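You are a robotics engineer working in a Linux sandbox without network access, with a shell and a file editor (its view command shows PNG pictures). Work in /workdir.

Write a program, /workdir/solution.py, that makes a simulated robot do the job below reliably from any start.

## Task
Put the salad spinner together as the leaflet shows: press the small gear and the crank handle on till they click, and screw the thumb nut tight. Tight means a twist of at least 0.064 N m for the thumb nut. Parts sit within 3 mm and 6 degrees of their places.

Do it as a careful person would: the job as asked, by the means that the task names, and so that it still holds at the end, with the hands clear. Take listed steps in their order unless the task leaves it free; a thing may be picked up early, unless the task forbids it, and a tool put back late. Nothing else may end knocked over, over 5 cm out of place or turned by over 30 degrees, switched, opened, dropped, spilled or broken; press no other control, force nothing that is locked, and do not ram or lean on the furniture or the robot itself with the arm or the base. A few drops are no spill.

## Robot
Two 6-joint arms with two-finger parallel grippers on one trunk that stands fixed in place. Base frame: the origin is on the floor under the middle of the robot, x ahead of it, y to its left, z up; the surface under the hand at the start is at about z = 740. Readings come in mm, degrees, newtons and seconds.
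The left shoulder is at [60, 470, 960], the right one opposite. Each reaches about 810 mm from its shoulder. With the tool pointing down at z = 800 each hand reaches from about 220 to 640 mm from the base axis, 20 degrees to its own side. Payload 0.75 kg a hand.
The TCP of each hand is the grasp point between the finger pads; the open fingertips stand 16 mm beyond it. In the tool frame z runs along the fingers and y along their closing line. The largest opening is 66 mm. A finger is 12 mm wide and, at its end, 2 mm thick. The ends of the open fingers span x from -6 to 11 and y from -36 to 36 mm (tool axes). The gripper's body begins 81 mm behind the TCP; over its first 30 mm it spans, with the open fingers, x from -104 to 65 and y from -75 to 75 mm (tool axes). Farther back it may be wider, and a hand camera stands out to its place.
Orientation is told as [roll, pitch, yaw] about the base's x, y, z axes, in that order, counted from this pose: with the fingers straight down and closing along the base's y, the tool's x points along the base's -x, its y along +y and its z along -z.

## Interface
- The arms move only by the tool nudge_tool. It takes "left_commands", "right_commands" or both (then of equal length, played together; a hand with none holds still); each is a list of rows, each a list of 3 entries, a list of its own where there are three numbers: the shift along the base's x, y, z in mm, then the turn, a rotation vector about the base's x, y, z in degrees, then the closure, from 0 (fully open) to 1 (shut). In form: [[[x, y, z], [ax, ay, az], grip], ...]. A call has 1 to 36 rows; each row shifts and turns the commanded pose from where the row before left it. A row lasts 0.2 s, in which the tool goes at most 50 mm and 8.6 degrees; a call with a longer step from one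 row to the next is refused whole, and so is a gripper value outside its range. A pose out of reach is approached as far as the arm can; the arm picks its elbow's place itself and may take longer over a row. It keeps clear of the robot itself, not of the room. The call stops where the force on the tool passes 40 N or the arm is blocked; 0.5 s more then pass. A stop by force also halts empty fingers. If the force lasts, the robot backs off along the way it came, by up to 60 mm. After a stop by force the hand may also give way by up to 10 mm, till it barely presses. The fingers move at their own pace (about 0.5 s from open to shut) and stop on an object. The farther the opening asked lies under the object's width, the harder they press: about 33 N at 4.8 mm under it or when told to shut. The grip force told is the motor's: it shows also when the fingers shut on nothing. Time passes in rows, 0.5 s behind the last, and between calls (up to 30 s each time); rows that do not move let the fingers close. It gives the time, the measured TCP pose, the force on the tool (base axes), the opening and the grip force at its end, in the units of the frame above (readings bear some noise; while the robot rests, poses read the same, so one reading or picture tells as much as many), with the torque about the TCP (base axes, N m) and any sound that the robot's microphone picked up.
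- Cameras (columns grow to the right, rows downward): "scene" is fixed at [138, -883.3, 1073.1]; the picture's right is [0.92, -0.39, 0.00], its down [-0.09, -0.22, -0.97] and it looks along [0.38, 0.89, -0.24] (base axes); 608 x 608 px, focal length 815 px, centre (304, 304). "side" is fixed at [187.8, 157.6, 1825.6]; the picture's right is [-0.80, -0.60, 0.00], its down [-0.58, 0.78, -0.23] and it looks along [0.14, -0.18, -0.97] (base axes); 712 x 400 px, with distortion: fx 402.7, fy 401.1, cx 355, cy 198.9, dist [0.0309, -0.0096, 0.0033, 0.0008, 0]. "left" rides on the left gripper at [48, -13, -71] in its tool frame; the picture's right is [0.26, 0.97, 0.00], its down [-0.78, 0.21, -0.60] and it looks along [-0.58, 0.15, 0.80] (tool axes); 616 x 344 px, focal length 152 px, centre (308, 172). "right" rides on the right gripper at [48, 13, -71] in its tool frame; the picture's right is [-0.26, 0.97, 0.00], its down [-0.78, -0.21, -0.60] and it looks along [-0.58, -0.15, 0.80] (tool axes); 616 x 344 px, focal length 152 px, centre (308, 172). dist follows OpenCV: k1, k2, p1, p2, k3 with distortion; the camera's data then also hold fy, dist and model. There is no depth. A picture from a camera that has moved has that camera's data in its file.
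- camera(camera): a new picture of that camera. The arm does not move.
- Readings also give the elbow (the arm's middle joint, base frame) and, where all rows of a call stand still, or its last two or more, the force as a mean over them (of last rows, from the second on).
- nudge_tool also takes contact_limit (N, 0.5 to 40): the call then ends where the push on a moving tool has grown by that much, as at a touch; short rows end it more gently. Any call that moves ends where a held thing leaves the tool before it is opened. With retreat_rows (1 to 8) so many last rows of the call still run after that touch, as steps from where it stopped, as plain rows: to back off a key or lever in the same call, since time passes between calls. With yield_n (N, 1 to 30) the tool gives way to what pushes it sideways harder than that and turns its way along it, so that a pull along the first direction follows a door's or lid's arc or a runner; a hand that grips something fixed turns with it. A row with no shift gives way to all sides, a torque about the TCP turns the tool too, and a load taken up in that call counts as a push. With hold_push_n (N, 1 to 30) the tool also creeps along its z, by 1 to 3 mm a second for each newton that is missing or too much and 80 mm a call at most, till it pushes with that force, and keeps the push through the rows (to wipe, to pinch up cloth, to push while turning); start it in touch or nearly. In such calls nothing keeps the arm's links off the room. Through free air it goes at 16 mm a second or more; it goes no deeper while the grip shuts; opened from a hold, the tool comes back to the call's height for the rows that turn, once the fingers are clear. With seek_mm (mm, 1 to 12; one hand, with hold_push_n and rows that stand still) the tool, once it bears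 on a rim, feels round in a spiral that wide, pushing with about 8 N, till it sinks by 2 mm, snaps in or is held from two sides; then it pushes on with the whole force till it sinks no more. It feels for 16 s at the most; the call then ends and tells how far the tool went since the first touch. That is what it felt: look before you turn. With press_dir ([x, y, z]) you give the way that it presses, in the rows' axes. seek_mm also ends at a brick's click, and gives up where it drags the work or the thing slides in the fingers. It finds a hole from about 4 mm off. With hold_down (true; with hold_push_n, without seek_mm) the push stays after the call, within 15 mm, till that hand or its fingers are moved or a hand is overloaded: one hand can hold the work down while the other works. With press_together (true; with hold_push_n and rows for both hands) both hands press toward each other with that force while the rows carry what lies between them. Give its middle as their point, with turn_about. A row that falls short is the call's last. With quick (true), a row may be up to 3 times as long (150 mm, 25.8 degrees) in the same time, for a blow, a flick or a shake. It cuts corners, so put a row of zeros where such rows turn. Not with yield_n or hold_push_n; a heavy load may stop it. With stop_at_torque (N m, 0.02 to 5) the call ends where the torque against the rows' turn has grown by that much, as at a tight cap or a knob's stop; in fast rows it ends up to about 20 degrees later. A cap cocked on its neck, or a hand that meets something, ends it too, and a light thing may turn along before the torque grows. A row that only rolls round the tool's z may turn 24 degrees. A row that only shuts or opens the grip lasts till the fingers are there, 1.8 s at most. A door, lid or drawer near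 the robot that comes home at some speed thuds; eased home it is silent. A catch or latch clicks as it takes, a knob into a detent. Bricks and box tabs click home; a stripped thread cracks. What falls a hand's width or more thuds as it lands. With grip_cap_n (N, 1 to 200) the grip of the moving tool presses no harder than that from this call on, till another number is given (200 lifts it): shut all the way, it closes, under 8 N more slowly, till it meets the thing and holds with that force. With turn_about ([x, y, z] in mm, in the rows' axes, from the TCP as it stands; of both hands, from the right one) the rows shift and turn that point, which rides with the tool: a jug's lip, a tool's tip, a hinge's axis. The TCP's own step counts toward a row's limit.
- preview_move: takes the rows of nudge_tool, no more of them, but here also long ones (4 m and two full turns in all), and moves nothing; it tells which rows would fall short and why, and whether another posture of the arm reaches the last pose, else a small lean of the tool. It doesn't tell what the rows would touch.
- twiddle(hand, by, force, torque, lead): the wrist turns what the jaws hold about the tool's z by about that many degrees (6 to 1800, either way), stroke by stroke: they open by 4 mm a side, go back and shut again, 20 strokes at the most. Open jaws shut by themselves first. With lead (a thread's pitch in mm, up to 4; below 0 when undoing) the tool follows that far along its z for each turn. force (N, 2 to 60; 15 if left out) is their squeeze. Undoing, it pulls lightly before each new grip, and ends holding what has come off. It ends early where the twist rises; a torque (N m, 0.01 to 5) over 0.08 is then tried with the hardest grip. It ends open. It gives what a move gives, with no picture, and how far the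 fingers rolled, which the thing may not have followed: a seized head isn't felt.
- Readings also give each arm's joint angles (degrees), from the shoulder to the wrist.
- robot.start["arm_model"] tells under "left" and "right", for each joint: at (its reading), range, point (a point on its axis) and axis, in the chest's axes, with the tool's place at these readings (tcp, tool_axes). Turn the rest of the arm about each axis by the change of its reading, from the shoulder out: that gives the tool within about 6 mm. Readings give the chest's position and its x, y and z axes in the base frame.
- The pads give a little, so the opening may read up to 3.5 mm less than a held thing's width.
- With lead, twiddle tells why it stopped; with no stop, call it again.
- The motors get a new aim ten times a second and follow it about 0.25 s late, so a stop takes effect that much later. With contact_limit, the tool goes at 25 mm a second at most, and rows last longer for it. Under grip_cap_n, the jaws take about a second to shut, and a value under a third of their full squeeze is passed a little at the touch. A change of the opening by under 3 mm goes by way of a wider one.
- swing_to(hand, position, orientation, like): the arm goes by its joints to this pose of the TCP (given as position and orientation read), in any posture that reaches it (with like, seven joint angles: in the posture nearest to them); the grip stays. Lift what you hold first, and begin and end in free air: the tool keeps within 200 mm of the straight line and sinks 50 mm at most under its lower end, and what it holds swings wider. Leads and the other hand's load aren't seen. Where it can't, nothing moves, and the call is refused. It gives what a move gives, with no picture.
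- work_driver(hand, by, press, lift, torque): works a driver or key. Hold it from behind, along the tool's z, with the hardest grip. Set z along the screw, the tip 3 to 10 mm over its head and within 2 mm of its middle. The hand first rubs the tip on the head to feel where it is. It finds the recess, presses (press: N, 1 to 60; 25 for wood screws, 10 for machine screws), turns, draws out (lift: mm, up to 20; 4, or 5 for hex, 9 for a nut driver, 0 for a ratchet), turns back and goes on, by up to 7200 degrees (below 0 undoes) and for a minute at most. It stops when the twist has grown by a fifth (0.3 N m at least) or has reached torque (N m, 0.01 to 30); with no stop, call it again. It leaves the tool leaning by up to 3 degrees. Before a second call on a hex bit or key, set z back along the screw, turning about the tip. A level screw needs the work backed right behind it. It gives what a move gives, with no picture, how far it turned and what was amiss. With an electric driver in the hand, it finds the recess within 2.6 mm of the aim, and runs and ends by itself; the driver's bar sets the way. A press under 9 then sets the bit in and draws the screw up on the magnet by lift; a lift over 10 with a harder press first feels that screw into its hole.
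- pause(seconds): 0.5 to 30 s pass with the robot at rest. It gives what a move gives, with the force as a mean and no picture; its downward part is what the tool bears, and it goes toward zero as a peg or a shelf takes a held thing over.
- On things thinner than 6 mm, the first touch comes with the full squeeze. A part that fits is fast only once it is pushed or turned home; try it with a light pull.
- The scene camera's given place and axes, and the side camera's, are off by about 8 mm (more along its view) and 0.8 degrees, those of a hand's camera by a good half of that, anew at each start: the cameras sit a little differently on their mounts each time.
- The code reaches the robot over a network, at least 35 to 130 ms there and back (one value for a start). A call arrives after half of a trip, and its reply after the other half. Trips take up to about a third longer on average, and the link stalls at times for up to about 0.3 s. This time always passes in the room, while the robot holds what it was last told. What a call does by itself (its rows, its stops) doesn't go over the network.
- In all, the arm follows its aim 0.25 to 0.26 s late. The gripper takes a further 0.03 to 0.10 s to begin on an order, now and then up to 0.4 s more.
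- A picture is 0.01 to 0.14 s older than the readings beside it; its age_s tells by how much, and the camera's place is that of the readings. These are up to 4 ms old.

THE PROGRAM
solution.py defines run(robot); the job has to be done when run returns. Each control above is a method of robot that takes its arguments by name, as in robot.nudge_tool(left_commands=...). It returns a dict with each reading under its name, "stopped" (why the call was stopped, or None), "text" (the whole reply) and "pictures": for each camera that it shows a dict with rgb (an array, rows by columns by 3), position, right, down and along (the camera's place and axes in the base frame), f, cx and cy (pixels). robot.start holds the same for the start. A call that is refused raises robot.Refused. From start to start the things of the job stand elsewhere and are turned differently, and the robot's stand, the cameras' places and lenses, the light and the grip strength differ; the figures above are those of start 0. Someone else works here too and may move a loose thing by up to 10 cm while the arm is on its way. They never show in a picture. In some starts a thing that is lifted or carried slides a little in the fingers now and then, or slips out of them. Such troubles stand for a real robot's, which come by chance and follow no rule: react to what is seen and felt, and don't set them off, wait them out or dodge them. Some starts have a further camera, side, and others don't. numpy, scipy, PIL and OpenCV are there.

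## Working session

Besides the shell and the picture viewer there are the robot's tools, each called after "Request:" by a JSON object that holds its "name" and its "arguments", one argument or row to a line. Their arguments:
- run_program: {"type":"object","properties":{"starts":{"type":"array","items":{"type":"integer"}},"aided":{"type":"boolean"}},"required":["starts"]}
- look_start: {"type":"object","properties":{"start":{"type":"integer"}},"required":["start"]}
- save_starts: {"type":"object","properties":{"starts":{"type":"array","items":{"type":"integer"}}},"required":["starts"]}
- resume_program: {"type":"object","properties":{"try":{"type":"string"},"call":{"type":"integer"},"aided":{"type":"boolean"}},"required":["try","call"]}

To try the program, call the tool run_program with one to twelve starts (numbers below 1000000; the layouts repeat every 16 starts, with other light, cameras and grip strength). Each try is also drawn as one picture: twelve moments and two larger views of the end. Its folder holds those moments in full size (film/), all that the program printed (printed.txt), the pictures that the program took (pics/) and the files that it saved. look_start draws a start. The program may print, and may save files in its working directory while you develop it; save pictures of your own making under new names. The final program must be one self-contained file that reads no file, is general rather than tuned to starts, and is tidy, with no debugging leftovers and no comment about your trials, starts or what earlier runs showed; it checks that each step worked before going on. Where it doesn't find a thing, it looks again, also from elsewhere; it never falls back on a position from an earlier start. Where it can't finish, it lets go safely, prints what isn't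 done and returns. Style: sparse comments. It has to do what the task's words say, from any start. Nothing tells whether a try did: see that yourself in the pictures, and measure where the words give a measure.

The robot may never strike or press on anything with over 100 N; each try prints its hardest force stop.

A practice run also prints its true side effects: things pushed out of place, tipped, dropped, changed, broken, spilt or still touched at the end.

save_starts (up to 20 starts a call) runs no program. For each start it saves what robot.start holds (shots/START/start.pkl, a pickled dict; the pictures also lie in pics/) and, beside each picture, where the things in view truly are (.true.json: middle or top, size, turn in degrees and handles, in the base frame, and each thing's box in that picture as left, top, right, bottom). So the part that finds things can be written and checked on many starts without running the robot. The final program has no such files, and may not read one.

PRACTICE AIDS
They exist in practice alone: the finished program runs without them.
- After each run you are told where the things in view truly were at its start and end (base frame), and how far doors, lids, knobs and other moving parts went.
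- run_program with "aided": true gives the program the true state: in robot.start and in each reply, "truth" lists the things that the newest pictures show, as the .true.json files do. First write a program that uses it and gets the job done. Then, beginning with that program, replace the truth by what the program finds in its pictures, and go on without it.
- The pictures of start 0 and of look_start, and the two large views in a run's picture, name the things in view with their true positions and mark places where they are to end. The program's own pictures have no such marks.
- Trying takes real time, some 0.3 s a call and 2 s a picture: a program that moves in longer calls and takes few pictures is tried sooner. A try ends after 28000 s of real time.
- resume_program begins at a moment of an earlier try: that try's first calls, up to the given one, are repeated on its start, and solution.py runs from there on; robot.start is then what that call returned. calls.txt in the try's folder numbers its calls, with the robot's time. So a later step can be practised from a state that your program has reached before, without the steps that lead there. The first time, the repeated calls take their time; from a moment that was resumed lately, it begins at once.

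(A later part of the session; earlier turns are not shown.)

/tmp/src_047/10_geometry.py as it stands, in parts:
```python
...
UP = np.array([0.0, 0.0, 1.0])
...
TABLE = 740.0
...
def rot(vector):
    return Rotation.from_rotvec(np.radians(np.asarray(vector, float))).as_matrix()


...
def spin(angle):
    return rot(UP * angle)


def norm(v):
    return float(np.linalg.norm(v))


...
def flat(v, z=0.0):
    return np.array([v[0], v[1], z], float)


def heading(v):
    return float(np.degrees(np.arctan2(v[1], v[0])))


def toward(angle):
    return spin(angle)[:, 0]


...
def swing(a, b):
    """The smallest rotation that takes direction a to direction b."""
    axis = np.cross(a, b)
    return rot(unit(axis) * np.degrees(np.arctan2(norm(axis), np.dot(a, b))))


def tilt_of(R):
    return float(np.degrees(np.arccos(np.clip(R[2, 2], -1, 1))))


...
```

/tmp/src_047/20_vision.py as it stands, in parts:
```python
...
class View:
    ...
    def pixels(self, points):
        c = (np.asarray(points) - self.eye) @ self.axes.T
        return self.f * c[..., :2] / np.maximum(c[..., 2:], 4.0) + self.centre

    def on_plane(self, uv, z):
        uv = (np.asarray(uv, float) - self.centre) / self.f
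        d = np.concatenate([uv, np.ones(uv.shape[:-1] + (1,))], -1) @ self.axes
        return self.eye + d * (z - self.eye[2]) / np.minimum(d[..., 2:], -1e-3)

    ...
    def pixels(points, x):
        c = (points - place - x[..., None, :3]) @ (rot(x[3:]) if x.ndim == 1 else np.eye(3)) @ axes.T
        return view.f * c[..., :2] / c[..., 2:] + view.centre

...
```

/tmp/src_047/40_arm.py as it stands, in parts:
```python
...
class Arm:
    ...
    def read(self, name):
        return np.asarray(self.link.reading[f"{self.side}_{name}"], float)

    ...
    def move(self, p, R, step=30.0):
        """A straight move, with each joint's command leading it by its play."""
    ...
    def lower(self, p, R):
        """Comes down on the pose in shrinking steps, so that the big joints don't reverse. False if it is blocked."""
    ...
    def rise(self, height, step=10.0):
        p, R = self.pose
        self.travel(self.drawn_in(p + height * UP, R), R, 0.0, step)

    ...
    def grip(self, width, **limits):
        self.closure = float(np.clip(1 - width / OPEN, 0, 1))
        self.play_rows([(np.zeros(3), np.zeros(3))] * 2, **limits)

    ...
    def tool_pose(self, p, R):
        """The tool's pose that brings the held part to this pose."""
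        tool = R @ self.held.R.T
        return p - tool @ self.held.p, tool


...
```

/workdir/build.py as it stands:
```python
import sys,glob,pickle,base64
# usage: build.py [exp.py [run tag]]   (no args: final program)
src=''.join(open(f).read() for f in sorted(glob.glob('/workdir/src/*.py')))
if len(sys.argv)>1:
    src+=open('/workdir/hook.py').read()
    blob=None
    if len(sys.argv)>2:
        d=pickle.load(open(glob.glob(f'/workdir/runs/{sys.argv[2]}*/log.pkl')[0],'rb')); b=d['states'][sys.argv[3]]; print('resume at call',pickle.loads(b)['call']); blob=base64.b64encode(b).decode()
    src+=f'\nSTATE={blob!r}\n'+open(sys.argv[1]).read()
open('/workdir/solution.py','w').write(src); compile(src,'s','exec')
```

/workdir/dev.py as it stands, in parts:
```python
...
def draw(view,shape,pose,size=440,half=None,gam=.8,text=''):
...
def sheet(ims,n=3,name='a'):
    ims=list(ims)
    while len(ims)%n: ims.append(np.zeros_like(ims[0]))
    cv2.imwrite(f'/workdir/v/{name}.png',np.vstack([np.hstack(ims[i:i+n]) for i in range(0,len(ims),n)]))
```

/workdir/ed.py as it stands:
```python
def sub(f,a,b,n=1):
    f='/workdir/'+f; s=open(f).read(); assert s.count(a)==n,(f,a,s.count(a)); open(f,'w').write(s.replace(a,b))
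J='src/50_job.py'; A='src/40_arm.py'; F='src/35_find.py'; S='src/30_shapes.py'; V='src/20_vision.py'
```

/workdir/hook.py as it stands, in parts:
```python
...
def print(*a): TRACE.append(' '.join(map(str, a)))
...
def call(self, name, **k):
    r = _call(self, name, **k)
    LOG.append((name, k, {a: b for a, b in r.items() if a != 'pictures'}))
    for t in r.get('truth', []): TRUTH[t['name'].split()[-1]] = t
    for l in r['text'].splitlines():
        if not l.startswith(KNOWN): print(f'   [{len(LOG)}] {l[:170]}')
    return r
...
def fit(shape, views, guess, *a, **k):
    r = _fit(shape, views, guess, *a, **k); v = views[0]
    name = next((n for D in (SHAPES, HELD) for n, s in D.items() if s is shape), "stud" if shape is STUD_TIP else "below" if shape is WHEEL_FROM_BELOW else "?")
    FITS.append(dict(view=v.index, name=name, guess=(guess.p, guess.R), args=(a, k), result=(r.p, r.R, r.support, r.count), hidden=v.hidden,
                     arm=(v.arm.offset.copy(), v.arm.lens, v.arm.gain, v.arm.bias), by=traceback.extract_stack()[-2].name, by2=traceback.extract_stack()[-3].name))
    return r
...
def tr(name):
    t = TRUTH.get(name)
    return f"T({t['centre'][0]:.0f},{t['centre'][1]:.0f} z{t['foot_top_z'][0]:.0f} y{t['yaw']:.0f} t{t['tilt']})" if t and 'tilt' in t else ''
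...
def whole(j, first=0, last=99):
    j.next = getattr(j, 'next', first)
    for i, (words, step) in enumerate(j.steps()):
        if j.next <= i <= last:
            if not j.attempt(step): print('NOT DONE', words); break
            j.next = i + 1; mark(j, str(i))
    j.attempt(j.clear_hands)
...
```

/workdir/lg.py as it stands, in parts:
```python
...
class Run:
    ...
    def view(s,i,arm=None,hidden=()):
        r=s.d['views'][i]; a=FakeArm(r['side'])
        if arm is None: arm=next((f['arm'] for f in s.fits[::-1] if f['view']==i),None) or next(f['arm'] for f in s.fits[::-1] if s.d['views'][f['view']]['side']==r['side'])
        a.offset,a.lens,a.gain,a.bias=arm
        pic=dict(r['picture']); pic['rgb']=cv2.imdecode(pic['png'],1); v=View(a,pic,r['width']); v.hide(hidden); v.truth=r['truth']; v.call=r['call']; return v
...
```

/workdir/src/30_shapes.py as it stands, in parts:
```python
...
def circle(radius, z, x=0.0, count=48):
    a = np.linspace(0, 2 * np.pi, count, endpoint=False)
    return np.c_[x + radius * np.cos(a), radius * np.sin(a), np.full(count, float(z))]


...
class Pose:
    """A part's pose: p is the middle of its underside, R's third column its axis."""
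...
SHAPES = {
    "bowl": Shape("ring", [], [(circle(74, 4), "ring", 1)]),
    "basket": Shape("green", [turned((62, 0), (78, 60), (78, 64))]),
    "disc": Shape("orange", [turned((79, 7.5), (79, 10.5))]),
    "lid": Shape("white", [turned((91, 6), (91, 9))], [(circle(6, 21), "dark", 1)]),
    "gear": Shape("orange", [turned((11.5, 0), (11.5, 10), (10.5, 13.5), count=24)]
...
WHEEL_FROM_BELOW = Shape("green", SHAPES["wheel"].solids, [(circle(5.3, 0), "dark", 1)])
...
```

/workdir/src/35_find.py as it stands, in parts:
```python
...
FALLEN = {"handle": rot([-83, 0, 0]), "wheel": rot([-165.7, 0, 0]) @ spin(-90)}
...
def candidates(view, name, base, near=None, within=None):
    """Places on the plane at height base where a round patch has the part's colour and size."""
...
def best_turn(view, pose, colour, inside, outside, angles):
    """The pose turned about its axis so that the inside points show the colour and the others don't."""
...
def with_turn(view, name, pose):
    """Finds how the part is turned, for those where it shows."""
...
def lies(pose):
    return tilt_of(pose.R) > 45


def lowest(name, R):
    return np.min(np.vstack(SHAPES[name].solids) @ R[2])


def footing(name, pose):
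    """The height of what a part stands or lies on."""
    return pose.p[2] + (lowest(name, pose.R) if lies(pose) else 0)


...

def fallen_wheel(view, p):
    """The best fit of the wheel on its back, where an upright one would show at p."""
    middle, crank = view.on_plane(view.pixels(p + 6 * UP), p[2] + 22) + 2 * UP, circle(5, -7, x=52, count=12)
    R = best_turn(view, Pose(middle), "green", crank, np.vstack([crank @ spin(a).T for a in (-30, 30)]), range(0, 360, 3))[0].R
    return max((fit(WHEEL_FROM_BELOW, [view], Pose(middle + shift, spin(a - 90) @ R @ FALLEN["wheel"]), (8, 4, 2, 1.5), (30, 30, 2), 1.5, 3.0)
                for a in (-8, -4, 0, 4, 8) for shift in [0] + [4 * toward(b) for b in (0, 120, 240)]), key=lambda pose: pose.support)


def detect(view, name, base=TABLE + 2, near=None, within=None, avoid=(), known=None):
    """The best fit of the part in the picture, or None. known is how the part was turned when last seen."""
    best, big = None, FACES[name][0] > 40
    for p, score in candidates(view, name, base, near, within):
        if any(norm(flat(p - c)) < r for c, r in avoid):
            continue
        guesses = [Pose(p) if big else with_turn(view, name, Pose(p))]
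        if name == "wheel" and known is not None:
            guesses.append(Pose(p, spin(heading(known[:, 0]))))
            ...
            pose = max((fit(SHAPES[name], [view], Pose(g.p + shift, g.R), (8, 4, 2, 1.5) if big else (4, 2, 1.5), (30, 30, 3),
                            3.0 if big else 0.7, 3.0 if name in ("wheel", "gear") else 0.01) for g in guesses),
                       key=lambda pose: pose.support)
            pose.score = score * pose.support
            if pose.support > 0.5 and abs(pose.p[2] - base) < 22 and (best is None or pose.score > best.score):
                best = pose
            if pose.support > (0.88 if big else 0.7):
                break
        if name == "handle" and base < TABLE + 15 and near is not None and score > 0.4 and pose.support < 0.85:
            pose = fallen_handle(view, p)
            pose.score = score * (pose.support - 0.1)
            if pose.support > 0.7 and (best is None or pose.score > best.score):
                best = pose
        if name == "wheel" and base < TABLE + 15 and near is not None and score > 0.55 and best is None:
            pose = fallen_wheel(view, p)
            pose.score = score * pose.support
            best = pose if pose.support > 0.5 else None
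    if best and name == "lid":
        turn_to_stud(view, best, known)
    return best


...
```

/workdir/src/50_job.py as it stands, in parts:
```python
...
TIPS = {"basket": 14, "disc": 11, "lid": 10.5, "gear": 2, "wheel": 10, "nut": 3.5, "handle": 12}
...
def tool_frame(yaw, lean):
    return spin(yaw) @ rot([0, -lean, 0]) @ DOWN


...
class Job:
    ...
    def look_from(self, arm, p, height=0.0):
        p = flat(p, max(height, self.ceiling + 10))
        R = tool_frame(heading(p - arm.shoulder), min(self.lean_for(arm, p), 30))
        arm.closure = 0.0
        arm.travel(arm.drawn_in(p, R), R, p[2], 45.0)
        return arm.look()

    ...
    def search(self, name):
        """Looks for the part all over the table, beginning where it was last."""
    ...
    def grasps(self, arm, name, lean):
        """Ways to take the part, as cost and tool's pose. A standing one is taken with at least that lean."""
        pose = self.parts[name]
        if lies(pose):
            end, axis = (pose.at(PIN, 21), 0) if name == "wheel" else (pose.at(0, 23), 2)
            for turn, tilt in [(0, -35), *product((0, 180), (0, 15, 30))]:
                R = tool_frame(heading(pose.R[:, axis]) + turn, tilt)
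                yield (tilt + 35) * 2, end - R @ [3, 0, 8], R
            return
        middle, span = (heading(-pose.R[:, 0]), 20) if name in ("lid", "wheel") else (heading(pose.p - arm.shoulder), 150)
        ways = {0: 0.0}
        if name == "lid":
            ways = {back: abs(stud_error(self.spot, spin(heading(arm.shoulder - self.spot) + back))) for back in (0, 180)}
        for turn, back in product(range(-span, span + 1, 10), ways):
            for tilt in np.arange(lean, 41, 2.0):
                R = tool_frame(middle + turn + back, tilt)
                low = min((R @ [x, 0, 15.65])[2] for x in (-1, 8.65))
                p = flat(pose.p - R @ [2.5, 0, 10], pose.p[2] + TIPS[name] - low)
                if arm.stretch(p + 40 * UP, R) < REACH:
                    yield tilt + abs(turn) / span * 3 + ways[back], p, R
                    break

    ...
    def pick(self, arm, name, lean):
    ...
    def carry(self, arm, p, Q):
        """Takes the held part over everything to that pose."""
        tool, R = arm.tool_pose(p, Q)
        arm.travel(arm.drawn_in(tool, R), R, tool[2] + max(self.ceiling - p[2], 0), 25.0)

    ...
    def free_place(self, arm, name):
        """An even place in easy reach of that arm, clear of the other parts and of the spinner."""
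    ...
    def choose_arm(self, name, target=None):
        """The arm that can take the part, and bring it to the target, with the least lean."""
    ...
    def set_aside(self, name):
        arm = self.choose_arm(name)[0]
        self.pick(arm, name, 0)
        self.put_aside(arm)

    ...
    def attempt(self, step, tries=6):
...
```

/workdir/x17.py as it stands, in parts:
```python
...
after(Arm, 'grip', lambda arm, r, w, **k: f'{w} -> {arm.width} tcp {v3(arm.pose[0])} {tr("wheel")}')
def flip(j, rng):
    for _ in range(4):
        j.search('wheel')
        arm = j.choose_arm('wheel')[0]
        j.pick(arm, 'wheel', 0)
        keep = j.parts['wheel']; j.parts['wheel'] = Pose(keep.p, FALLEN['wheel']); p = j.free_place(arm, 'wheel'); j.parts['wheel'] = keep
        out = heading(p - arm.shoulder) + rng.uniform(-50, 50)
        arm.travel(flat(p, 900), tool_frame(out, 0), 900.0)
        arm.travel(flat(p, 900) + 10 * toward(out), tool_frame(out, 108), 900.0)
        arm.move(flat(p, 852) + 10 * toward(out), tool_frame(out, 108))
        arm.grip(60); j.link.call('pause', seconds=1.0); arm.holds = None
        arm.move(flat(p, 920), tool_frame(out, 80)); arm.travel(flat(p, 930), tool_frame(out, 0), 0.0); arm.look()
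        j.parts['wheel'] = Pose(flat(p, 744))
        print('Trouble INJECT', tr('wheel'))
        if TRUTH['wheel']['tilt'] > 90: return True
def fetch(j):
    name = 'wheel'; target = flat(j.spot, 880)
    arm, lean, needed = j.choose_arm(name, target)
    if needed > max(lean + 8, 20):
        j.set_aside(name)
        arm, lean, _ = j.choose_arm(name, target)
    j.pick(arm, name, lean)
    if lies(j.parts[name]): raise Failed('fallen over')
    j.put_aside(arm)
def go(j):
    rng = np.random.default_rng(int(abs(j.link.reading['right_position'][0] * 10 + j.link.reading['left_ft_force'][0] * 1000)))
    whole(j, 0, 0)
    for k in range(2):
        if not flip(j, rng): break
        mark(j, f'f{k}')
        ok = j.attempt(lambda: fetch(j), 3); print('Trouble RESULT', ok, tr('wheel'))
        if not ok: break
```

```bash
cd /workdir && for s in 85 86 90 92; do echo "## $s"; grep -v "^  File\|^    [a-z~^ ]" runs/050_start$s/trace.txt | cut -c1-200 | tail -22; done
```

```text
## 85
 22 survey: bowl(2.2,-3.6,1.2) basket(1.8,-1.9,1.1) disc(2.0,-2.9,0.5) lid(10.9,-3.5,0.6) wheel(14.2,-5.7,-2.7) gear(0.4,-2.4,2.2) nut(7.6,-5.5,2.0) handle(12.1,-4.5,-1.5) front 333 
== 0 at call 22 clock 36.8 pics 10 cpu 24 wall 88
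 28 search: wheel (381.2,-360.7,742.7 y-6 t0.1 s0.60/90) T(382,-359 z744 y-7 t0)
 36 grip: 0 -> 20.7 tcp 382.2,-359.4,767.9 T(384,-358 z744 y-7 t0)
 37 pick: wheel (383.0,-360.5,743.5 y-7 t0.1 s0.66/212) r lean0 q6 -152 str342 w20.7 held 1.0,0.0,24.4 T(383,-358 z770 y-7 t0)
 37 free_place: 400.0,-404.0,744.0
   [39] stopped in row 2 (right hand): the held thing left the tool; the commanded pose is now the measured one
Traceback (most recent call last):
<run_path>.Failed: the right arm was stopped on its way

## 86
 21 survey: bowl(4.6,-2.2,1.7) basket(6.4,-1.4,0.8) disc(5.7,-2.1,-0.6) lid(1.7,-1.7,0.8) wheel(-0.4,1.1,0.5) gear(2.1,1.6,-2.1) nut(1.7,-0.6,-2.0) handle(2.9,0.1,-1.1) front 369 
== 0 at call 21 clock 38.3 pics 10 cpu 25 wall 88
 25 search: wheel (545.4,-449.9,740.0 y69 t0.1 s0.76/154) T(548,-439 z740 y70 t0)
 32 grip: 0 -> 20.9 tcp 546.0,-452.2,765.2 T(549,-439 z740 y70 t0)
 33 pick: wheel (545.6,-448.9,739.7 y70 t0.4 s0.75/220) r lean0 q6 113 str486 w20.9 held 3.1,-0.0,25.5 T(549,-439 z764 y71 t0)
 33 free_place: 500.0,-468.0,740.0
 38 grip: 60 -> 59.8 tcp 508.7,-463.9,854.5 T(592,-419 z730 y-124 t19)
Trouble INJECT T(592,-419 z730 y-124 t19)
Traceback (most recent call last):
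<run_path>.Failed: the wheel is nowhere to be seen

## 90
 32 grip: 0 -> 21.0 tcp 390.5,-314.8,770.3 T(383,-311 z744 y58 t0)
 33 pick: wheel (388.6,-313.6,744.2 y58 t0.3 s0.81/257) r lean0 q6 145 str366 w21.0 held -0.1,-0.0,26.2 T(382,-311 z769 y58 t0)
 33 free_place: 468.0,-468.0,740.0
   [37] right hand out of reach, approached as far as the arm can: row 22 (row 22: joint 6 at its end (1 is at the shoulder); short by 2.0 mm and 4.0 degrees)
 39 grip: 60 -> 60.2 tcp 475.0,-462.8,854.6 T(575,-449 z740 y-156 t0)
Trouble INJECT T(575,-449 z740 y-156 t0)
 46 search: wheel (596.0,-438.8,740.6 y-155 t0.0 s0.73/82) T(575,-449 z740 y-156 t0)
 55 grip: 0 -> 20.8 tcp 600.2,-438.7,765.3 T(575,-449 z740 y-156 t0)
 56 pick: wheel (597.6,-439.7,739.8 y-155 t0.3 s0.87/273) r lean0 q6 -23 str544 w20.8 held 2.6,0.0,25.5 T(576,-449 z766 y-156 t0)
 56 free_place: 468.0,-468.0,740.0
   [60] right hand out of reach, approached as far as the arm can: row 2 (row 2: joint 6 at its end (1 is at the shoulder); short by 11.0 mm and 1.0 degrees)
 61 grip: 60 -> 60.0 tcp 477.3,-461.6,863.0 T(546,-386 z742 y-135 t8)
Trouble INJECT T(546,-386 z742 y-135 t8)
 69 search: wheel (569.1,-373.9,743.5 y-135 t0.3 s0.60/75) T(546,-386 z742 y-135 t8)
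 80 search: wheel (567.6,-375.0,744.1 y-134 t0.5 s0.58/125) T(546,-386 z742 y-135 t8)
 85 search: wheel (566.9,-374.9,744.0 y-134 t0.5 s0.56/121) T(546,-386 z742 y-135 t8)
 90 search: wheel (566.8,-375.1,744.3 y-134 t0.5 s0.56/120) T(546,-386 z742 y-135 t8)
 95 search: wheel (567.0,-374.9,744.0 y-134 t0.4 s0.55/117) T(546,-386 z742 y-135 t8)
 100 search: wheel (567.2,-374.6,743.5 y-134 t0.5 s0.53/113) T(546,-386 z742 y-135 t8)
Traceback (most recent call last):
<run_path>.Failed: the wheel could not be gripped

## 92
   [61] right hand out of reach, approached as far as the arm can: row 19 (row 19: joint 6 at its end (1 is at the shoulder); short by 1.0 mm and 3.0 degrees)
 62 grip: 60 -> 59.9 tcp 403.4,-219.9,855.3 T(527,-196 z752 y142 t1)
Trouble INJECT T(527,-196 z752 y142 t1)
 77 search: wheel (540.2,-194.0,749.6 y143 t0.3 s0.76/120) T(527,-196 z752 y142 t1)
 85 grip: 0 -> 20.7 tcp 535.1,-202.0,776.0 T(527,-196 z751 y142 t1)
 86 pick: wheel (533.7,-199.5,751.1 y142 t0.7 s0.87/248) r lean0 q6 67 str549 w20.7 held 2.7,0.0,24.9 T(527,-196 z774 y142 t1)
 86 free_place: 396.0,-224.0,744.0
   [90] right hand out of reach, approached as far as the arm can: row 1 (row 1: joint 6 at its end (1 is at the shoulder); short by 32.0 mm and 1.0 degrees)
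   [91] heard: thud
 91 grip: 60 -> 59.7 tcp 403.0,-214.9,903.5 T(446,-48 z740 y-56 t0)
Trouble INJECT T(446,-48 z740 y-56 t0)
 99 search: wheel (439.1,-41.6,741.0 y-58 t0.2 s0.76/71) T(446,-48 z740 y-56 t0)
 107 grip: 0 -> 20.3 tcp 440.5,-37.1,763.0 T(447,-48 z740 y-56 t0)
 108 pick: wheel (439.9,-39.4,738.1 y-57 t0.4 s0.86/227) r lean0 q6 -55 str576 w20.3 held 2.1,0.0,24.9 T(446,-49 z765 y-56 t0)
 108 free_place: 396.0,-224.0,744.0
 113 grip: 60 -> 59.7 tcp 404.6,-225.4,853.9 T(563,-308 z723 y-126 t155)
Trouble INJECT T(565,-309 z725 y-124 t160)
== f0 at call 117 clock 212.6 pics 28 cpu 33 wall 342
Trouble: the wheel is nowhere to be seen.
Trouble: the wheel is nowhere to be seen.
Trouble: the wheel is nowhere to be seen.
Trouble RESULT False T(565,-309 z725 y-124 t160)
```

View /workdir/runs/050_start92/film.png

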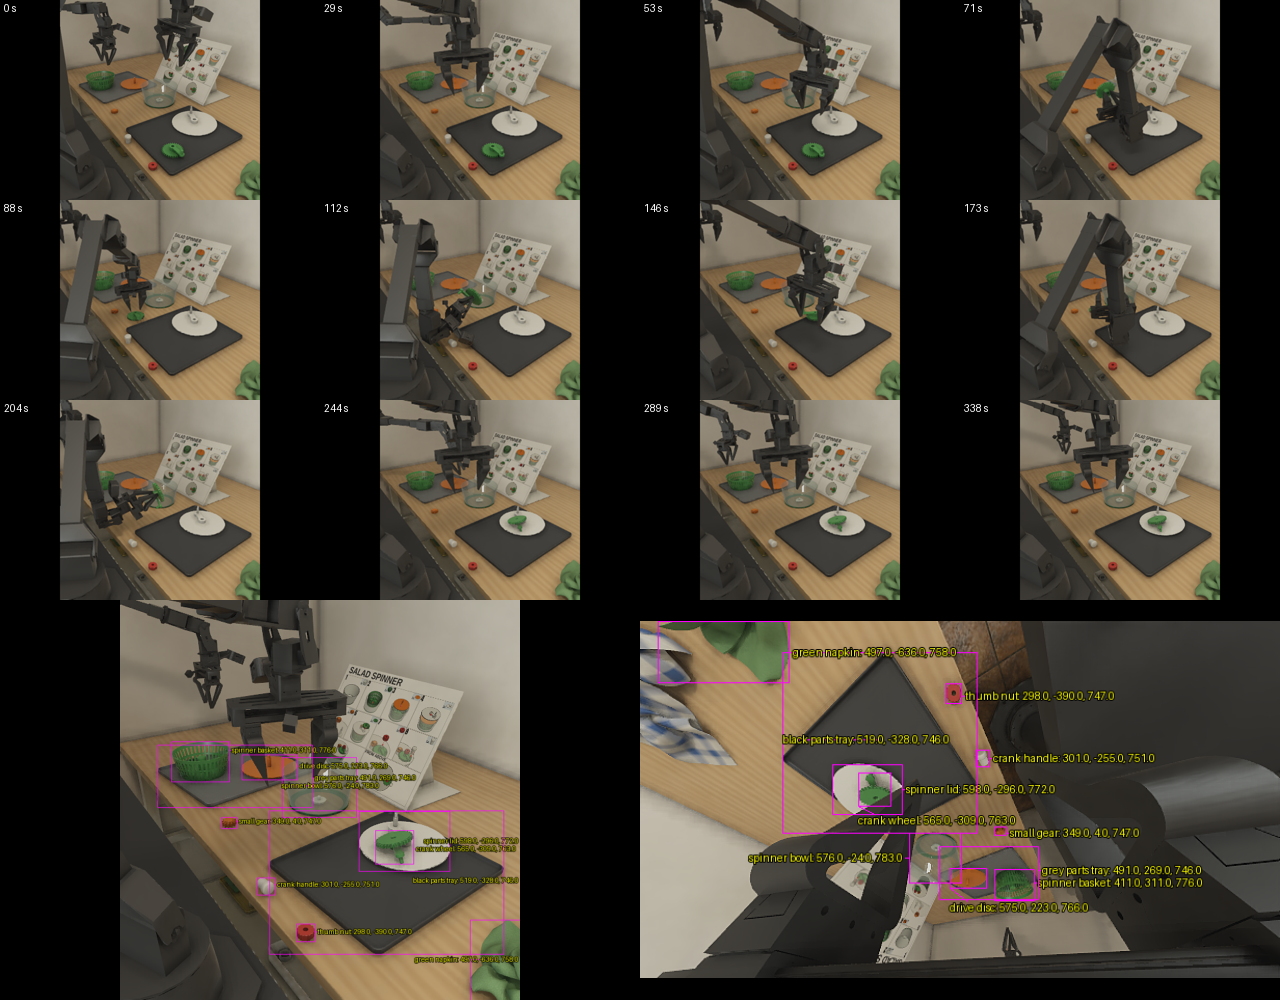

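```bash
cd /workdir && cat > t65.py <<'E'
from lg import *
def propped(view,p,tl=12):
    g=with_turn(view,'wheel',Pose(p+3*UP))
    return max((fit(SHAPES['wheel'],[view],Pose(g.p+3*UP,rot(tl*toward(a))@g.R@spin(b)),(8,4,2,1.5),(30,30,4),10.,3.) for a in range(0,360,90) for b in (-4,0,4)),key=lambda p:p.support)
ims=[]
for tag,c0 in (('050_start86',39),('050_start90',62),('050_start92',118)):
    r=Run(tag); n=0
    for i,w in enumerate(r.d['views']):
        t=w['truth'].get('wheel')
        if w['call']>=c0 and w['side']=='right' and n<6:
            v=r.view(i); near=np.array([*t['centre'][:2],0])+[15,5,0]
            for p,s in candidates(v,'wheel',742,near,100)[:1]:
                if norm(v.eye-p)>380: continue
                n+=1
                u=fit(SHAPES['wheel'],[v],with_turn(v,'wheel',Pose(p)),(4,2,1.5),(30,30,3),.7,3.0)
                f=fallen_wheel(v,p); g=propped(v,p)
                d=lambda f:f'{f.p} y{heading(f.R[:,0]):.0f} t{tilt_of(f.R):.0f} s{f.support:.2f}/{f.count}'
                print(tag,i,'T',t['yaw'],t['tilt'],'dist %.0f'%norm(v.eye-p),'%.2f up %.2f'%(s,u.support),'| flip',d(f),'| prop',d(g))
                b=max(f,g,key=lambda p:p.support); ims.append(draw(v,WHEEL_FROM_BELOW if b is f else SHAPES['wheel'],b,300,text=str(i)))
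sheet(ims,6)
E
python3 t65.py
```

```text
050_start86 12 T -124.0 19 dist 313 0.74 up 0.36 | flip [ 596.03 -405.28  766.02] y-114 t166 s0.32/38 | prop [ 600.12 -406.39  749.2 ] y-126 t20 s0.79/102
050_start86 13 T -124.0 19 dist 295 0.67 up 0.28 | flip [ 590.32 -408.11  765.83] y14 t166 s0.23/24 | prop [ 598.72 -407.25  748.92] y-126 t17 s0.75/78
050_start86 14 T -124.0 19 dist 292 0.80 up 0.36 | flip [ 597.63 -405.66  766.15] y-119 t166 s0.30/38 | prop [ 599.21 -407.54  749.24] y-126 t19 s0.71/94
050_start86 16 T -124.0 19 dist 340 0.82 up 0.35 | flip [ 591.97 -401.35  766.05] y-115 t166 s0.25/39 | prop [ 600.04 -411.19  746.43] y-136 t13 s0.65/97
050_start90 15 T -135.0 8 dist 316 0.86 up 0.59 | flip [ 562.38 -376.89  765.47] y-4 t166 s0.34/43 | prop [ 566.86 -375.    748.41] y-135 t7 s0.85/91
050_start90 17 T -135.0 8 dist 275 0.83 up 0.53 | flip [ 567.86 -372.26  766.04] y-130 t165 s0.51/59 | prop [ 566.75 -375.88  748.7 ] y-135 t8 s0.83/93
050_start90 18 T -135.0 8 dist 145 0.86 up 0.42 | flip [ 566.35 -375.57  760.01] y-134 t170 s0.50/156 | prop [ 566.48 -376.46  749.07] y-134 t8 s0.83/267
050_start90 19 T -135.0 8 dist 153 0.83 up 0.32 | flip [ 567.99 -373.89  763.03] y-135 t168 s0.45/126 | prop [ 568.04 -375.14  751.2 ] y-134 t8 s0.87/244
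050_start90 20 T -135.0 8 dist 250 0.90 up 0.52 | flip [ 567.87 -373.53  765.27] y-135 t165 s0.55/92 | prop [ 566.85 -375.93  748.77] y-134 t7 s0.75/154
050_start90 21 T -135.0 8 dist 147 0.85 up 0.33 | flip [ 566.32 -375.52  760.63] y-134 t169 s0.46/130 | prop [ 566.68 -376.23  748.94] y-134 t8 s0.84/250
050_start92 31 T -124.0 160 dist 289 0.63 up 0.42 | flip [ 570.83 -296.37  766.73] y-113 t166 s0.60/77 | prop [ 572.28 -297.1   756.25] y-123 t16 s0.56/104
050_start92 43 T -124.0 160 dist 287 0.64 up 0.37 | flip [ 570.95 -295.7   767.46] y-114 t166 s0.62/79 | prop [ 572.54 -296.82  755.95] y-123 t16 s0.59/107
050_start92 55 T -124.0 160 dist 290 0.63 up 0.40 | flip [ 571.31 -296.9   766.9 ] y-114 t166 s0.62/78 | prop [ 573.19 -296.99  755.63] y-124 t15 s0.55/93
```

View /workdir/v/a.png

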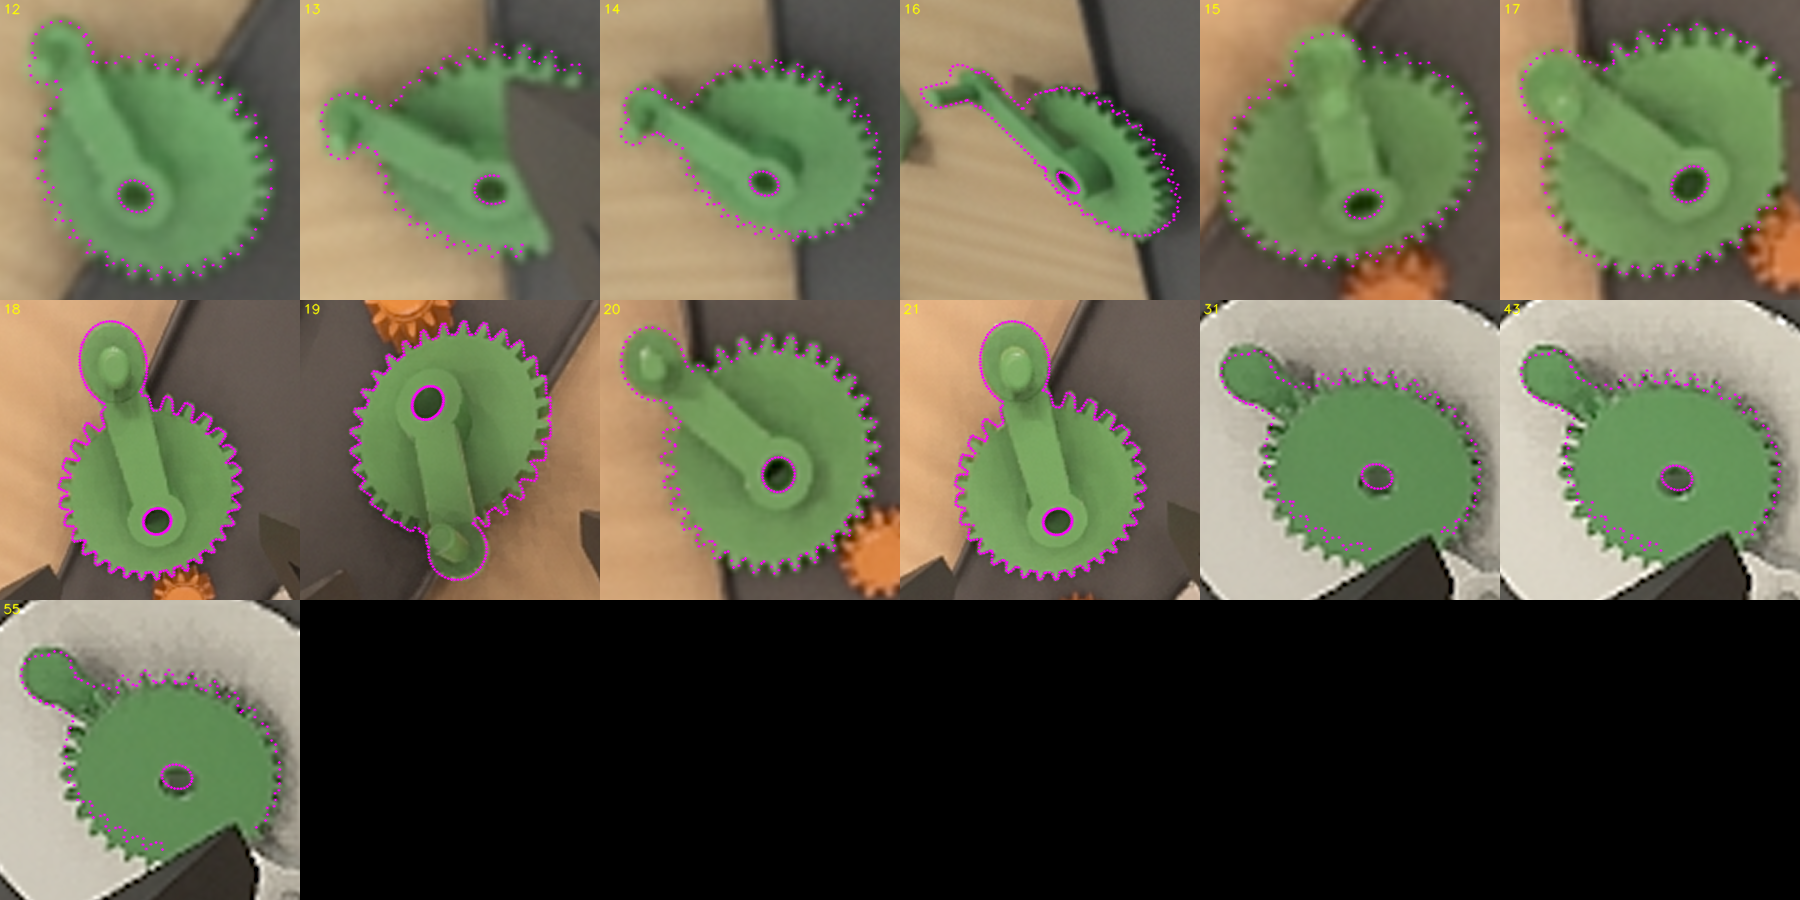

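```bash
cd /workdir && python3 - <<'E'
from ed import *
s=open(F).read()
a=s.index('def fallen_wheel'); b=s.index('def detect')
s=s[:a]+'''def fallen_wheel(view, p):
    """The best fit of the wheel propped up on something or on its back, where a level one would show at p."""
    middle, crank = view.on_plane(view.pixels(p + 6 * UP), p[2] + 22) + 2 * UP, circle(5, -7, x=52, count=12)
    back = best_turn(view, Pose(middle), "green", crank, np.vstack([crank @ spin(a).T for a in (-30, 30)]), range(0, 360, 3))[0].R
    upright = with_turn(view, "wheel", Pose(p + 3 * UP)).R
    guesses = [(WHEEL_FROM_BELOW, Pose(middle + 4 * toward(a), spin(b - 90) @ back @ FALLEN["wheel"]))
               for a in (0, 120, 240) for b in (-8, -4, 0, 4, 8)]
    guesses += [(SHAPES["wheel"], Pose(p + 6 * UP, rot(12 * toward(a)) @ spin(b) @ upright))
                for a in range(0, 360, 90) for b in (-4, 0, 4)]
    return max((fit(shape, [view], guess, (8, 4, 2, 1.5), (30, 30, 4), 10.0, 3.0) for shape, guess in guesses),
               key=lambda pose: pose.support)


'''+s[b:]
a=s.index('        if name == "handle" and base <'); b=s.index('    if best and name == "lid"')
s=s[:a]+'''        fallen, doubt, enough = (fallen_wheel, 0.62, 0.55) if name == "wheel" else (fallen_handle, 0.85, 0.7)
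        if name in FALLEN and base < TABLE + 15 and near is not None and score > 0.4 and pose.support < doubt:
            pose = fallen(view, p)
            pose.score = score * (pose.support - 0.1)
            if pose.support > enough and (best is None or pose.score > best.score):
                best = pose
'''+s[b:]
open(F,'w').write(s)
sub(F,"(lowest(name, pose.R) if lies(pose) else 0)","(lowest(name, pose.R) if name in FALLEN else 0)")
sub(J,'''        ways = {0: 0.0}
''','''        ways, tipped = {0: 0.0}, swing(UP, pose.R[:, 2]) if tilt_of(pose.R) > 3 else np.eye(3)
''')
sub(J,'''                p = flat(pose.p - R @ [2.5, 0, 10], pose.p[2] + TIPS[name] - low)
''','''                p, R = pose.p + tipped @ flat(-R @ [2.5, 0, 10], TIPS[name] - low), tipped @ R
''')
E
cat > t65.py <<'E'
from lg import *
for tag,c0,c1 in (('045_start85',262,300),('050_start86',39,999),('050_start90',62,85),('050_start92',118,999)):
    r=Run(tag); n=0
    for i,w in enumerate(r.d['views']):
        t=w['truth'].get('wheel')
        if c0<=w['call']<c1 and w['side']=='right':
            v=r.view(i); near=np.array([*t['centre'][:2],742])+[15,5,0]
            if norm(v.eye-near)>380: continue
            t0=time.time(); f=detect(v,'wheel',742,near,100)
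            d=lambda f:f'{f.p} y{heading(f.R[:,0]):.0f} t{tilt_of(f.R):.0f} s{f.support:.2f}/{f.count} foot {footing("wheel",f):.1f}' if f else None
            print(tag,i,'T',t['yaw'],t['tilt'],'dist %.0f'%norm(v.eye-near),d(f),'%.1fs'%(time.time()-t0))
E
python3 t65.py
```

```text
045_start85 54 T -7.0 0 dist 139 [ 384.34 -358.66  742.52] y-7 t0 s0.63/211 foot 742.4 0.4s
045_start85 56 T 138.0 165 dist 141 [ 405.43 -408.82  767.46] y138 t165 s0.62/197 foot 742.8 4.4s
045_start85 57 T 138.0 165 dist 256 [ 404.28 -411.1   767.32] y138 t167 s0.63/96 foot 741.0 2.8s
045_start85 58 T 138.0 165 dist 274 [ 402.33 -410.59  768.1 ] y138 t165 s0.63/91 foot 743.8 2.9s
045_start85 59 T 138.0 165 dist 249 None 3.1s
045_start85 60 T 138.0 165 dist 313 [ 406.56 -409.61  767.61] y139 t165 s0.63/125 foot 742.8 4.3s
045_start85 61 T 138.0 165 dist 292 None 0.0s
050_start86 12 T -124.0 19 dist 309 [ 600.12 -406.39  749.2 ] y-126 t20 s0.79/102 foot 736.6 3.4s
050_start86 13 T -124.0 19 dist 300 [ 598.72 -407.25  748.92] y-126 t17 s0.75/78 foot 738.1 3.5s
050_start86 14 T -124.0 19 dist 293 [ 599.21 -407.54  749.24] y-126 t19 s0.71/94 foot 737.2 3.8s
050_start86 16 T -124.0 19 dist 343 [ 600.04 -411.19  746.43] y-136 t13 s0.65/97 foot 737.8 3.4s
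050_start90 15 T -135.0 8 dist 310 [ 566.86 -375.    748.41] y-135 t7 s0.85/91 foot 743.7 3.0s
050_start90 16 T -135.0 8 dist 291 None 0.0s
050_start90 17 T -135.0 8 dist 271 [ 566.75 -375.88  748.7 ] y-135 t8 s0.83/93 foot 743.3 2.4s
050_start90 18 T -135.0 8 dist 142 [ 566.48 -376.46  749.07] y-134 t8 s0.83/267 foot 744.0 3.9s
050_start90 19 T -135.0 8 dist 147 [ 568.04 -375.14  751.2 ] y-134 t8 s0.87/244 foot 746.2 2.7s
050_start90 20 T -135.0 8 dist 249 [ 566.85 -375.93  748.77] y-134 t7 s0.75/154 foot 744.0 2.7s
050_start90 21 T -135.0 8 dist 144 [ 566.68 -376.23  748.94] y-134 t8 s0.84/250 foot 743.9 4.6s
050_start92 28 T -124.0 160 dist 199 None 0.0s
050_start92 29 T -124.0 160 dist 351 None 0.0s
050_start92 31 T -124.0 160 dist 291 [ 569.83 -294.31  772.09] y-126 t157 s0.88/122 foot 747.6 3.1s
050_start92 33 T -124.0 160 dist 308 None 0.0s
050_start92 40 T -124.0 160 dist 201 None 0.0s
050_start92 41 T -124.0 160 dist 351 None 0.0s
050_start92 43 T -124.0 160 dist 290 [ 570.39 -294.44  771.08] y-126 t157 s0.85/116 foot 746.5 3.2s
050_start92 45 T -124.0 160 dist 306 None 0.0s
050_start92 52 T -124.0 160 dist 200 None 0.0s
050_start92 53 T -124.0 160 dist 353 None 0.0s
050_start92 55 T -124.0 160 dist 292 [ 570.84 -294.77  771.26] y-126 t158 s0.85/109 foot 746.8 3.0s
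050_start92 57 T -124.0 160 dist 306 None 0.0s
```

```bash
cd /workdir && python3 - <<'E'
s=open('x17.py').read()
a=s.index('def flip'); b=s.index('def fetch')
s=s[:a]+'''_grasps = Job.grasps; MODE = [0]
def grasps(j, arm, name, lean):
    if not MODE[0]: yield from _grasps(j, arm, name, lean); return
    pose = j.parts[name]
    for turn in (0, 180):
        R = tool_frame(heading(pose.R[:, 0]) + turn, -38)
        low = min((R @ [x, 0, 15.65])[2] for x in (-1, 8.65))
        yield turn / 20, flat(pose.p - R @ [2.5, 0, 10], pose.p[2] + 10 - low), R
Job.grasps = grasps
def flip(j, rng):
    j.search('wheel'); j.set_aside('wheel'); j.search('wheel')
    MODE[0] = 1
    try:
        arm = j.choose_arm('wheel')[0]; j.pick(arm, 'wheel', 0)
    finally: MODE[0] = 0
    keep = j.parts['wheel']; j.parts['wheel'] = Pose(keep.p, FALLEN['wheel']); p = j.free_place(arm, 'wheel'); j.parts['wheel'] = keep
    out = heading(p - arm.shoulder) + rng.uniform(-25, 25)
    R = tool_frame(out, 72); Q = R @ arm.held.R; p = p - lowest('wheel', Q) * UP
    j.carry(arm, p + 60 * UP, Q); arm.lower(*arm.tool_pose(p + 2 * UP, Q))
    arm.grip(40); arm.holds = None
    arm.move(arm.pose[0] - 70 * R[:, 2], R, 8.0); arm.rise(70); j.link.call('pause', seconds=1.0)
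    j.look_from(arm, p)
    j.parts['wheel'] = Pose(flat(p, 744))
    print('Trouble INJECT', tr('wheel'))
    return True
'''+s[b:]
s=s.replace("if not flip(j, rng): break","if not j.attempt(lambda: flip(j, rng), 2): break").replace("whole(j, 0, 0)","whole(j, 0, 4)")
s=s.replace("print('Trouble INJECT', tr('wheel'))","print('Trouble INJECT', tr('wheel'))")
open('x17.py','w').write(s)
E
python3 build.py x17.py
```

```text
(no output)
```

Request:
{"name": "run_program", "arguments": {
  "starts": [89,90,91,93],
  "aided": true
}}

```text
start 89: the program ran to its end; ended at 538 s after 320 calls; force stops 0; side effects: green napkin was pushed out of place; picture: runs/051_start89/film.png
truly, at the start (base frame, mm): spinner bowl middle [465.0, 35.0, 783.0], turned -90.0 degrees; spinner basket middle [377.0, 353.0, 776.0], turned -93.0 degrees; drive disc middle [525.0, 240.0, 766.0], turned -93.0 degrees; spinner lid middle [516.0, -257.0, 771.0], turned 138.0 degrees; crank wheel middle [313.0, -335.0, 762.0], turned 134.0 degrees; small gear middle [505.0, -88.0, 747.0], turned -100.0 degrees; thumb nut middle [286.0, 12.0, 747.0], turned 60.0 degrees; crank handle middle [286.0, -138.0, 759.0], turned 164.0 degrees; black parts tray middle [440.0, -255.0, 746.0], turned -90.0 degrees; grey parts tray middle [450.0, 299.0, 746.0], turned -93.0 degrees
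truly, at the end (base frame, mm): spinner bowl middle [355.0, 42.0, 783.0], turned -90.0 degrees; spinner basket middle [356.0, 41.0, 781.0], turned -127.0 degrees; drive disc middle [356.0, 42.0, 829.0], turned -72.0 degrees; spinner lid middle [357.0, 43.0, 847.0], turned -117.0 degrees; crank wheel middle [425.0, -474.0, 761.0], turned -166.0 degrees; small gear middle [505.0, -88.0, 747.0], turned -100.0 degrees; thumb nut middle [347.0, -213.0, 751.0], turned 37.0 degrees; crank handle middle [286.0, -138.0, 759.0], turned 164.0 degrees; grey parts tray middle [450.0, 299.0, 746.0], turned -93.0 degrees; black parts tray middle [441.0, -255.0, 746.0], turned -90.0 degrees; green napkin middle [376.0, -506.0, 749.0]
['Trouble INJECT T(517,-463 z716 y-176 t164)', 'Trouble: fallen over.', 'Trouble: the wheel is nowhere to be seen.', 'Trouble: the wheel is nowhere to be seen.', 'Trouble RESULT False T(425,-474 z740 y-166 t3)']

start 90: the program ran to its end; ended at 645 s after 435 calls; force stops 0; side effects: none; picture: runs/051_start90/film.png
truly, at the start (base frame, mm): spinner bowl middle [533.0, 49.0, 783.0], turned -77.0 degrees; spinner basket middle [426.0, 393.0, 776.0], turned -94.0 degrees; drive disc middle [571.0, 277.0, 766.0], turned -94.0 degrees; spinner lid middle [552.0, -210.0, 771.0], turned -90.0 degrees; crank wheel middle [381.0, -310.0, 762.0], turned 57.0 degrees; small gear middle [589.0, -342.0, 751.0], turned 129.0 degrees; thumb nut middle [316.0, 2.0, 747.0], turned 106.0 degrees; crank handle middle [347.0, -154.0, 759.0], turned -48.0 degrees; black parts tray middle [490.0, -255.0, 746.0], turned -90.0 degrees; grey parts tray middle [497.0, 337.0, 746.0], turned -94.0 degrees
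truly, at the end (base frame, mm): spinner bowl middle [378.0, 4.0, 783.0], turned -79.0 degrees; spinner basket middle [379.0, 3.0, 781.0], turned -136.0 degrees; drive disc middle [379.0, 4.0, 829.0], turned -132.0 degrees; spinner lid middle [379.0, 3.0, 847.0], turned -126.0 degrees; crank wheel middle [399.0, -342.0, 763.0], turned -160.0 degrees; small gear middle [589.0, -342.0, 751.0], turned 129.0 degrees; thumb nut middle [323.0, -455.0, 747.0], turned 48.0 degrees; crank handle middle [378.0, -199.0, 759.0], turned -15.0 degrees; black parts tray middle [490.0, -255.0, 746.0], turned -90.0 degrees; green napkin middle [498.0, -586.0, 758.0]; grey parts tray middle [497.0, 337.0, 746.0], turned -94.0 degrees; blue checked towel middle [777.0, -593.0, 756.0]
['Trouble INJECT T(430,-493 z718 y-152 t165)', 'Trouble: fallen over.', 'Trouble RESULT True T(442,-343 z744 y-163 t0)', 'Trouble INJECT T(443,-492 z718 y-150 t165)', 'Trouble: fallen over.', 'Trouble RESULT True T(399,-342 z744 y-160 t0)']

start 91: the program ran to its end; ended at 670 s after 464 calls; force stops 0; side effects: none; picture: runs/051_start91/film.png
truly, at the start (base frame, mm): spinner bowl middle [343.0, -57.0, 783.0], turned -102.0 degrees; spinner basket middle [352.0, 271.0, 776.0], turned -88.0 degrees; drive disc middle [509.0, 172.0, 766.0], turned -88.0 degrees; spinner lid middle [501.0, -305.0, 771.0], turned -93.0 degrees; crank wheel middle [324.0, -265.0, 762.0], turned -66.0 degrees; small gear middle [552.0, 4.0, 747.0], turned 43.0 degrees; thumb nut middle [491.0, -523.0, 747.0], turned 169.0 degrees; crank handle middle [523.0, -93.0, 755.0], turned -150.0 degrees; black parts tray middle [436.0, -347.0, 746.0], turned -93.0 degrees; grey parts tray middle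 [429.0, 224.0, 746.0], turned -88.0 degrees
truly, at the end (base frame, mm): spinner bowl middle [352.0, -21.0, 783.0], turned -103.0 degrees; spinner basket middle [352.0, -22.0, 781.0], turned -115.0 degrees; drive disc middle [353.0, -22.0, 829.0], turned -115.0 degrees; spinner lid middle [353.0, -22.0, 847.0], turned -123.0 degrees; crank wheel middle [493.0, -309.0, 763.0], turned 106.0 degrees; small gear middle [552.0, 4.0, 747.0], turned 43.0 degrees; thumb nut middle [491.0, -523.0, 747.0], turned 169.0 degrees; crank handle middle [523.0, -93.0, 755.0], turned -150.0 degrees; grey parts tray middle [429.0, 224.0, 746.0], turned -88.0 degrees; black parts tray middle [436.0, -347.0, 746.0], turned -93.0 degrees
['Trouble INJECT T(533,-313 z744 y-7 t0)', 'Trouble RESULT True T(518,-314 z744 y-160 t0)', 'Trouble INJECT T(493,-309 z744 y106 t0)', 'Trouble: the wheel could not be gripped.', 'Trouble: the wheel could not be gripped.', 'Trouble: the wheel could not be gripped.', 'Trouble RESULT False T(493,-309 z744 y106 t0)']

start 93: the program ran to its end; ended at 436 s after 334 calls; force stops 0; side effects: none; picture: runs/051_start93/film.png
truly, at the start (base frame, mm): spinner bowl middle [514.0, 110.0, 783.0], turned 91.0 degrees; spinner basket middle [355.0, 461.0, 776.0], turned -89.0 degrees; drive disc middle [510.0, 360.0, 766.0], turned -89.0 degrees; spinner lid middle [502.0, -110.0, 771.0], turned -90.0 degrees; crank wheel middle [367.0, -272.0, 762.0], turned -96.0 degrees; small gear middle [300.0, -42.0, 751.0], turned -7.0 degrees; thumb nut middle [538.0, -237.0, 751.0], turned 136.0 degrees; crank handle middle [286.0, -175.0, 759.0], turned -105.0 degrees; black parts tray middle [440.0, -155.0, 746.0], turned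 -90.0 degrees; grey parts tray middle [431.0, 413.0, 746.0], turned -89.0 degrees
truly, at the end (base frame, mm): spinner bowl middle [351.0, 80.0, 783.0], turned 90.0 degrees; spinner basket middle [352.0, 79.0, 781.0], turned -140.0 degrees; drive disc middle [352.0, 79.0, 829.0], turned -132.0 degrees; spinner lid middle [353.0, 80.0, 847.0], turned -117.0 degrees; crank wheel middle [419.0, -161.0, 763.0], turned -139.0 degrees; small gear middle [307.0, -366.0, 747.0], turned -76.0 degrees; thumb nut middle [540.0, -233.0, 751.0], turned 134.0 degrees; crank handle middle [290.0, -164.0, 759.0], turned -107.0 degrees; black parts tray middle [445.0, -149.0, 746.0], turned -92.0 degrees; grey parts tray middle [431.0, 413.0, 746.0], turned -89.0 degrees; green napkin middle [448.0, -486.0, 758.0]
['Trouble: the left arm was stopped on its way.', 'Trouble: the wheel could not be gripped.', 'Trouble: the wheel could not be gripped.']
```

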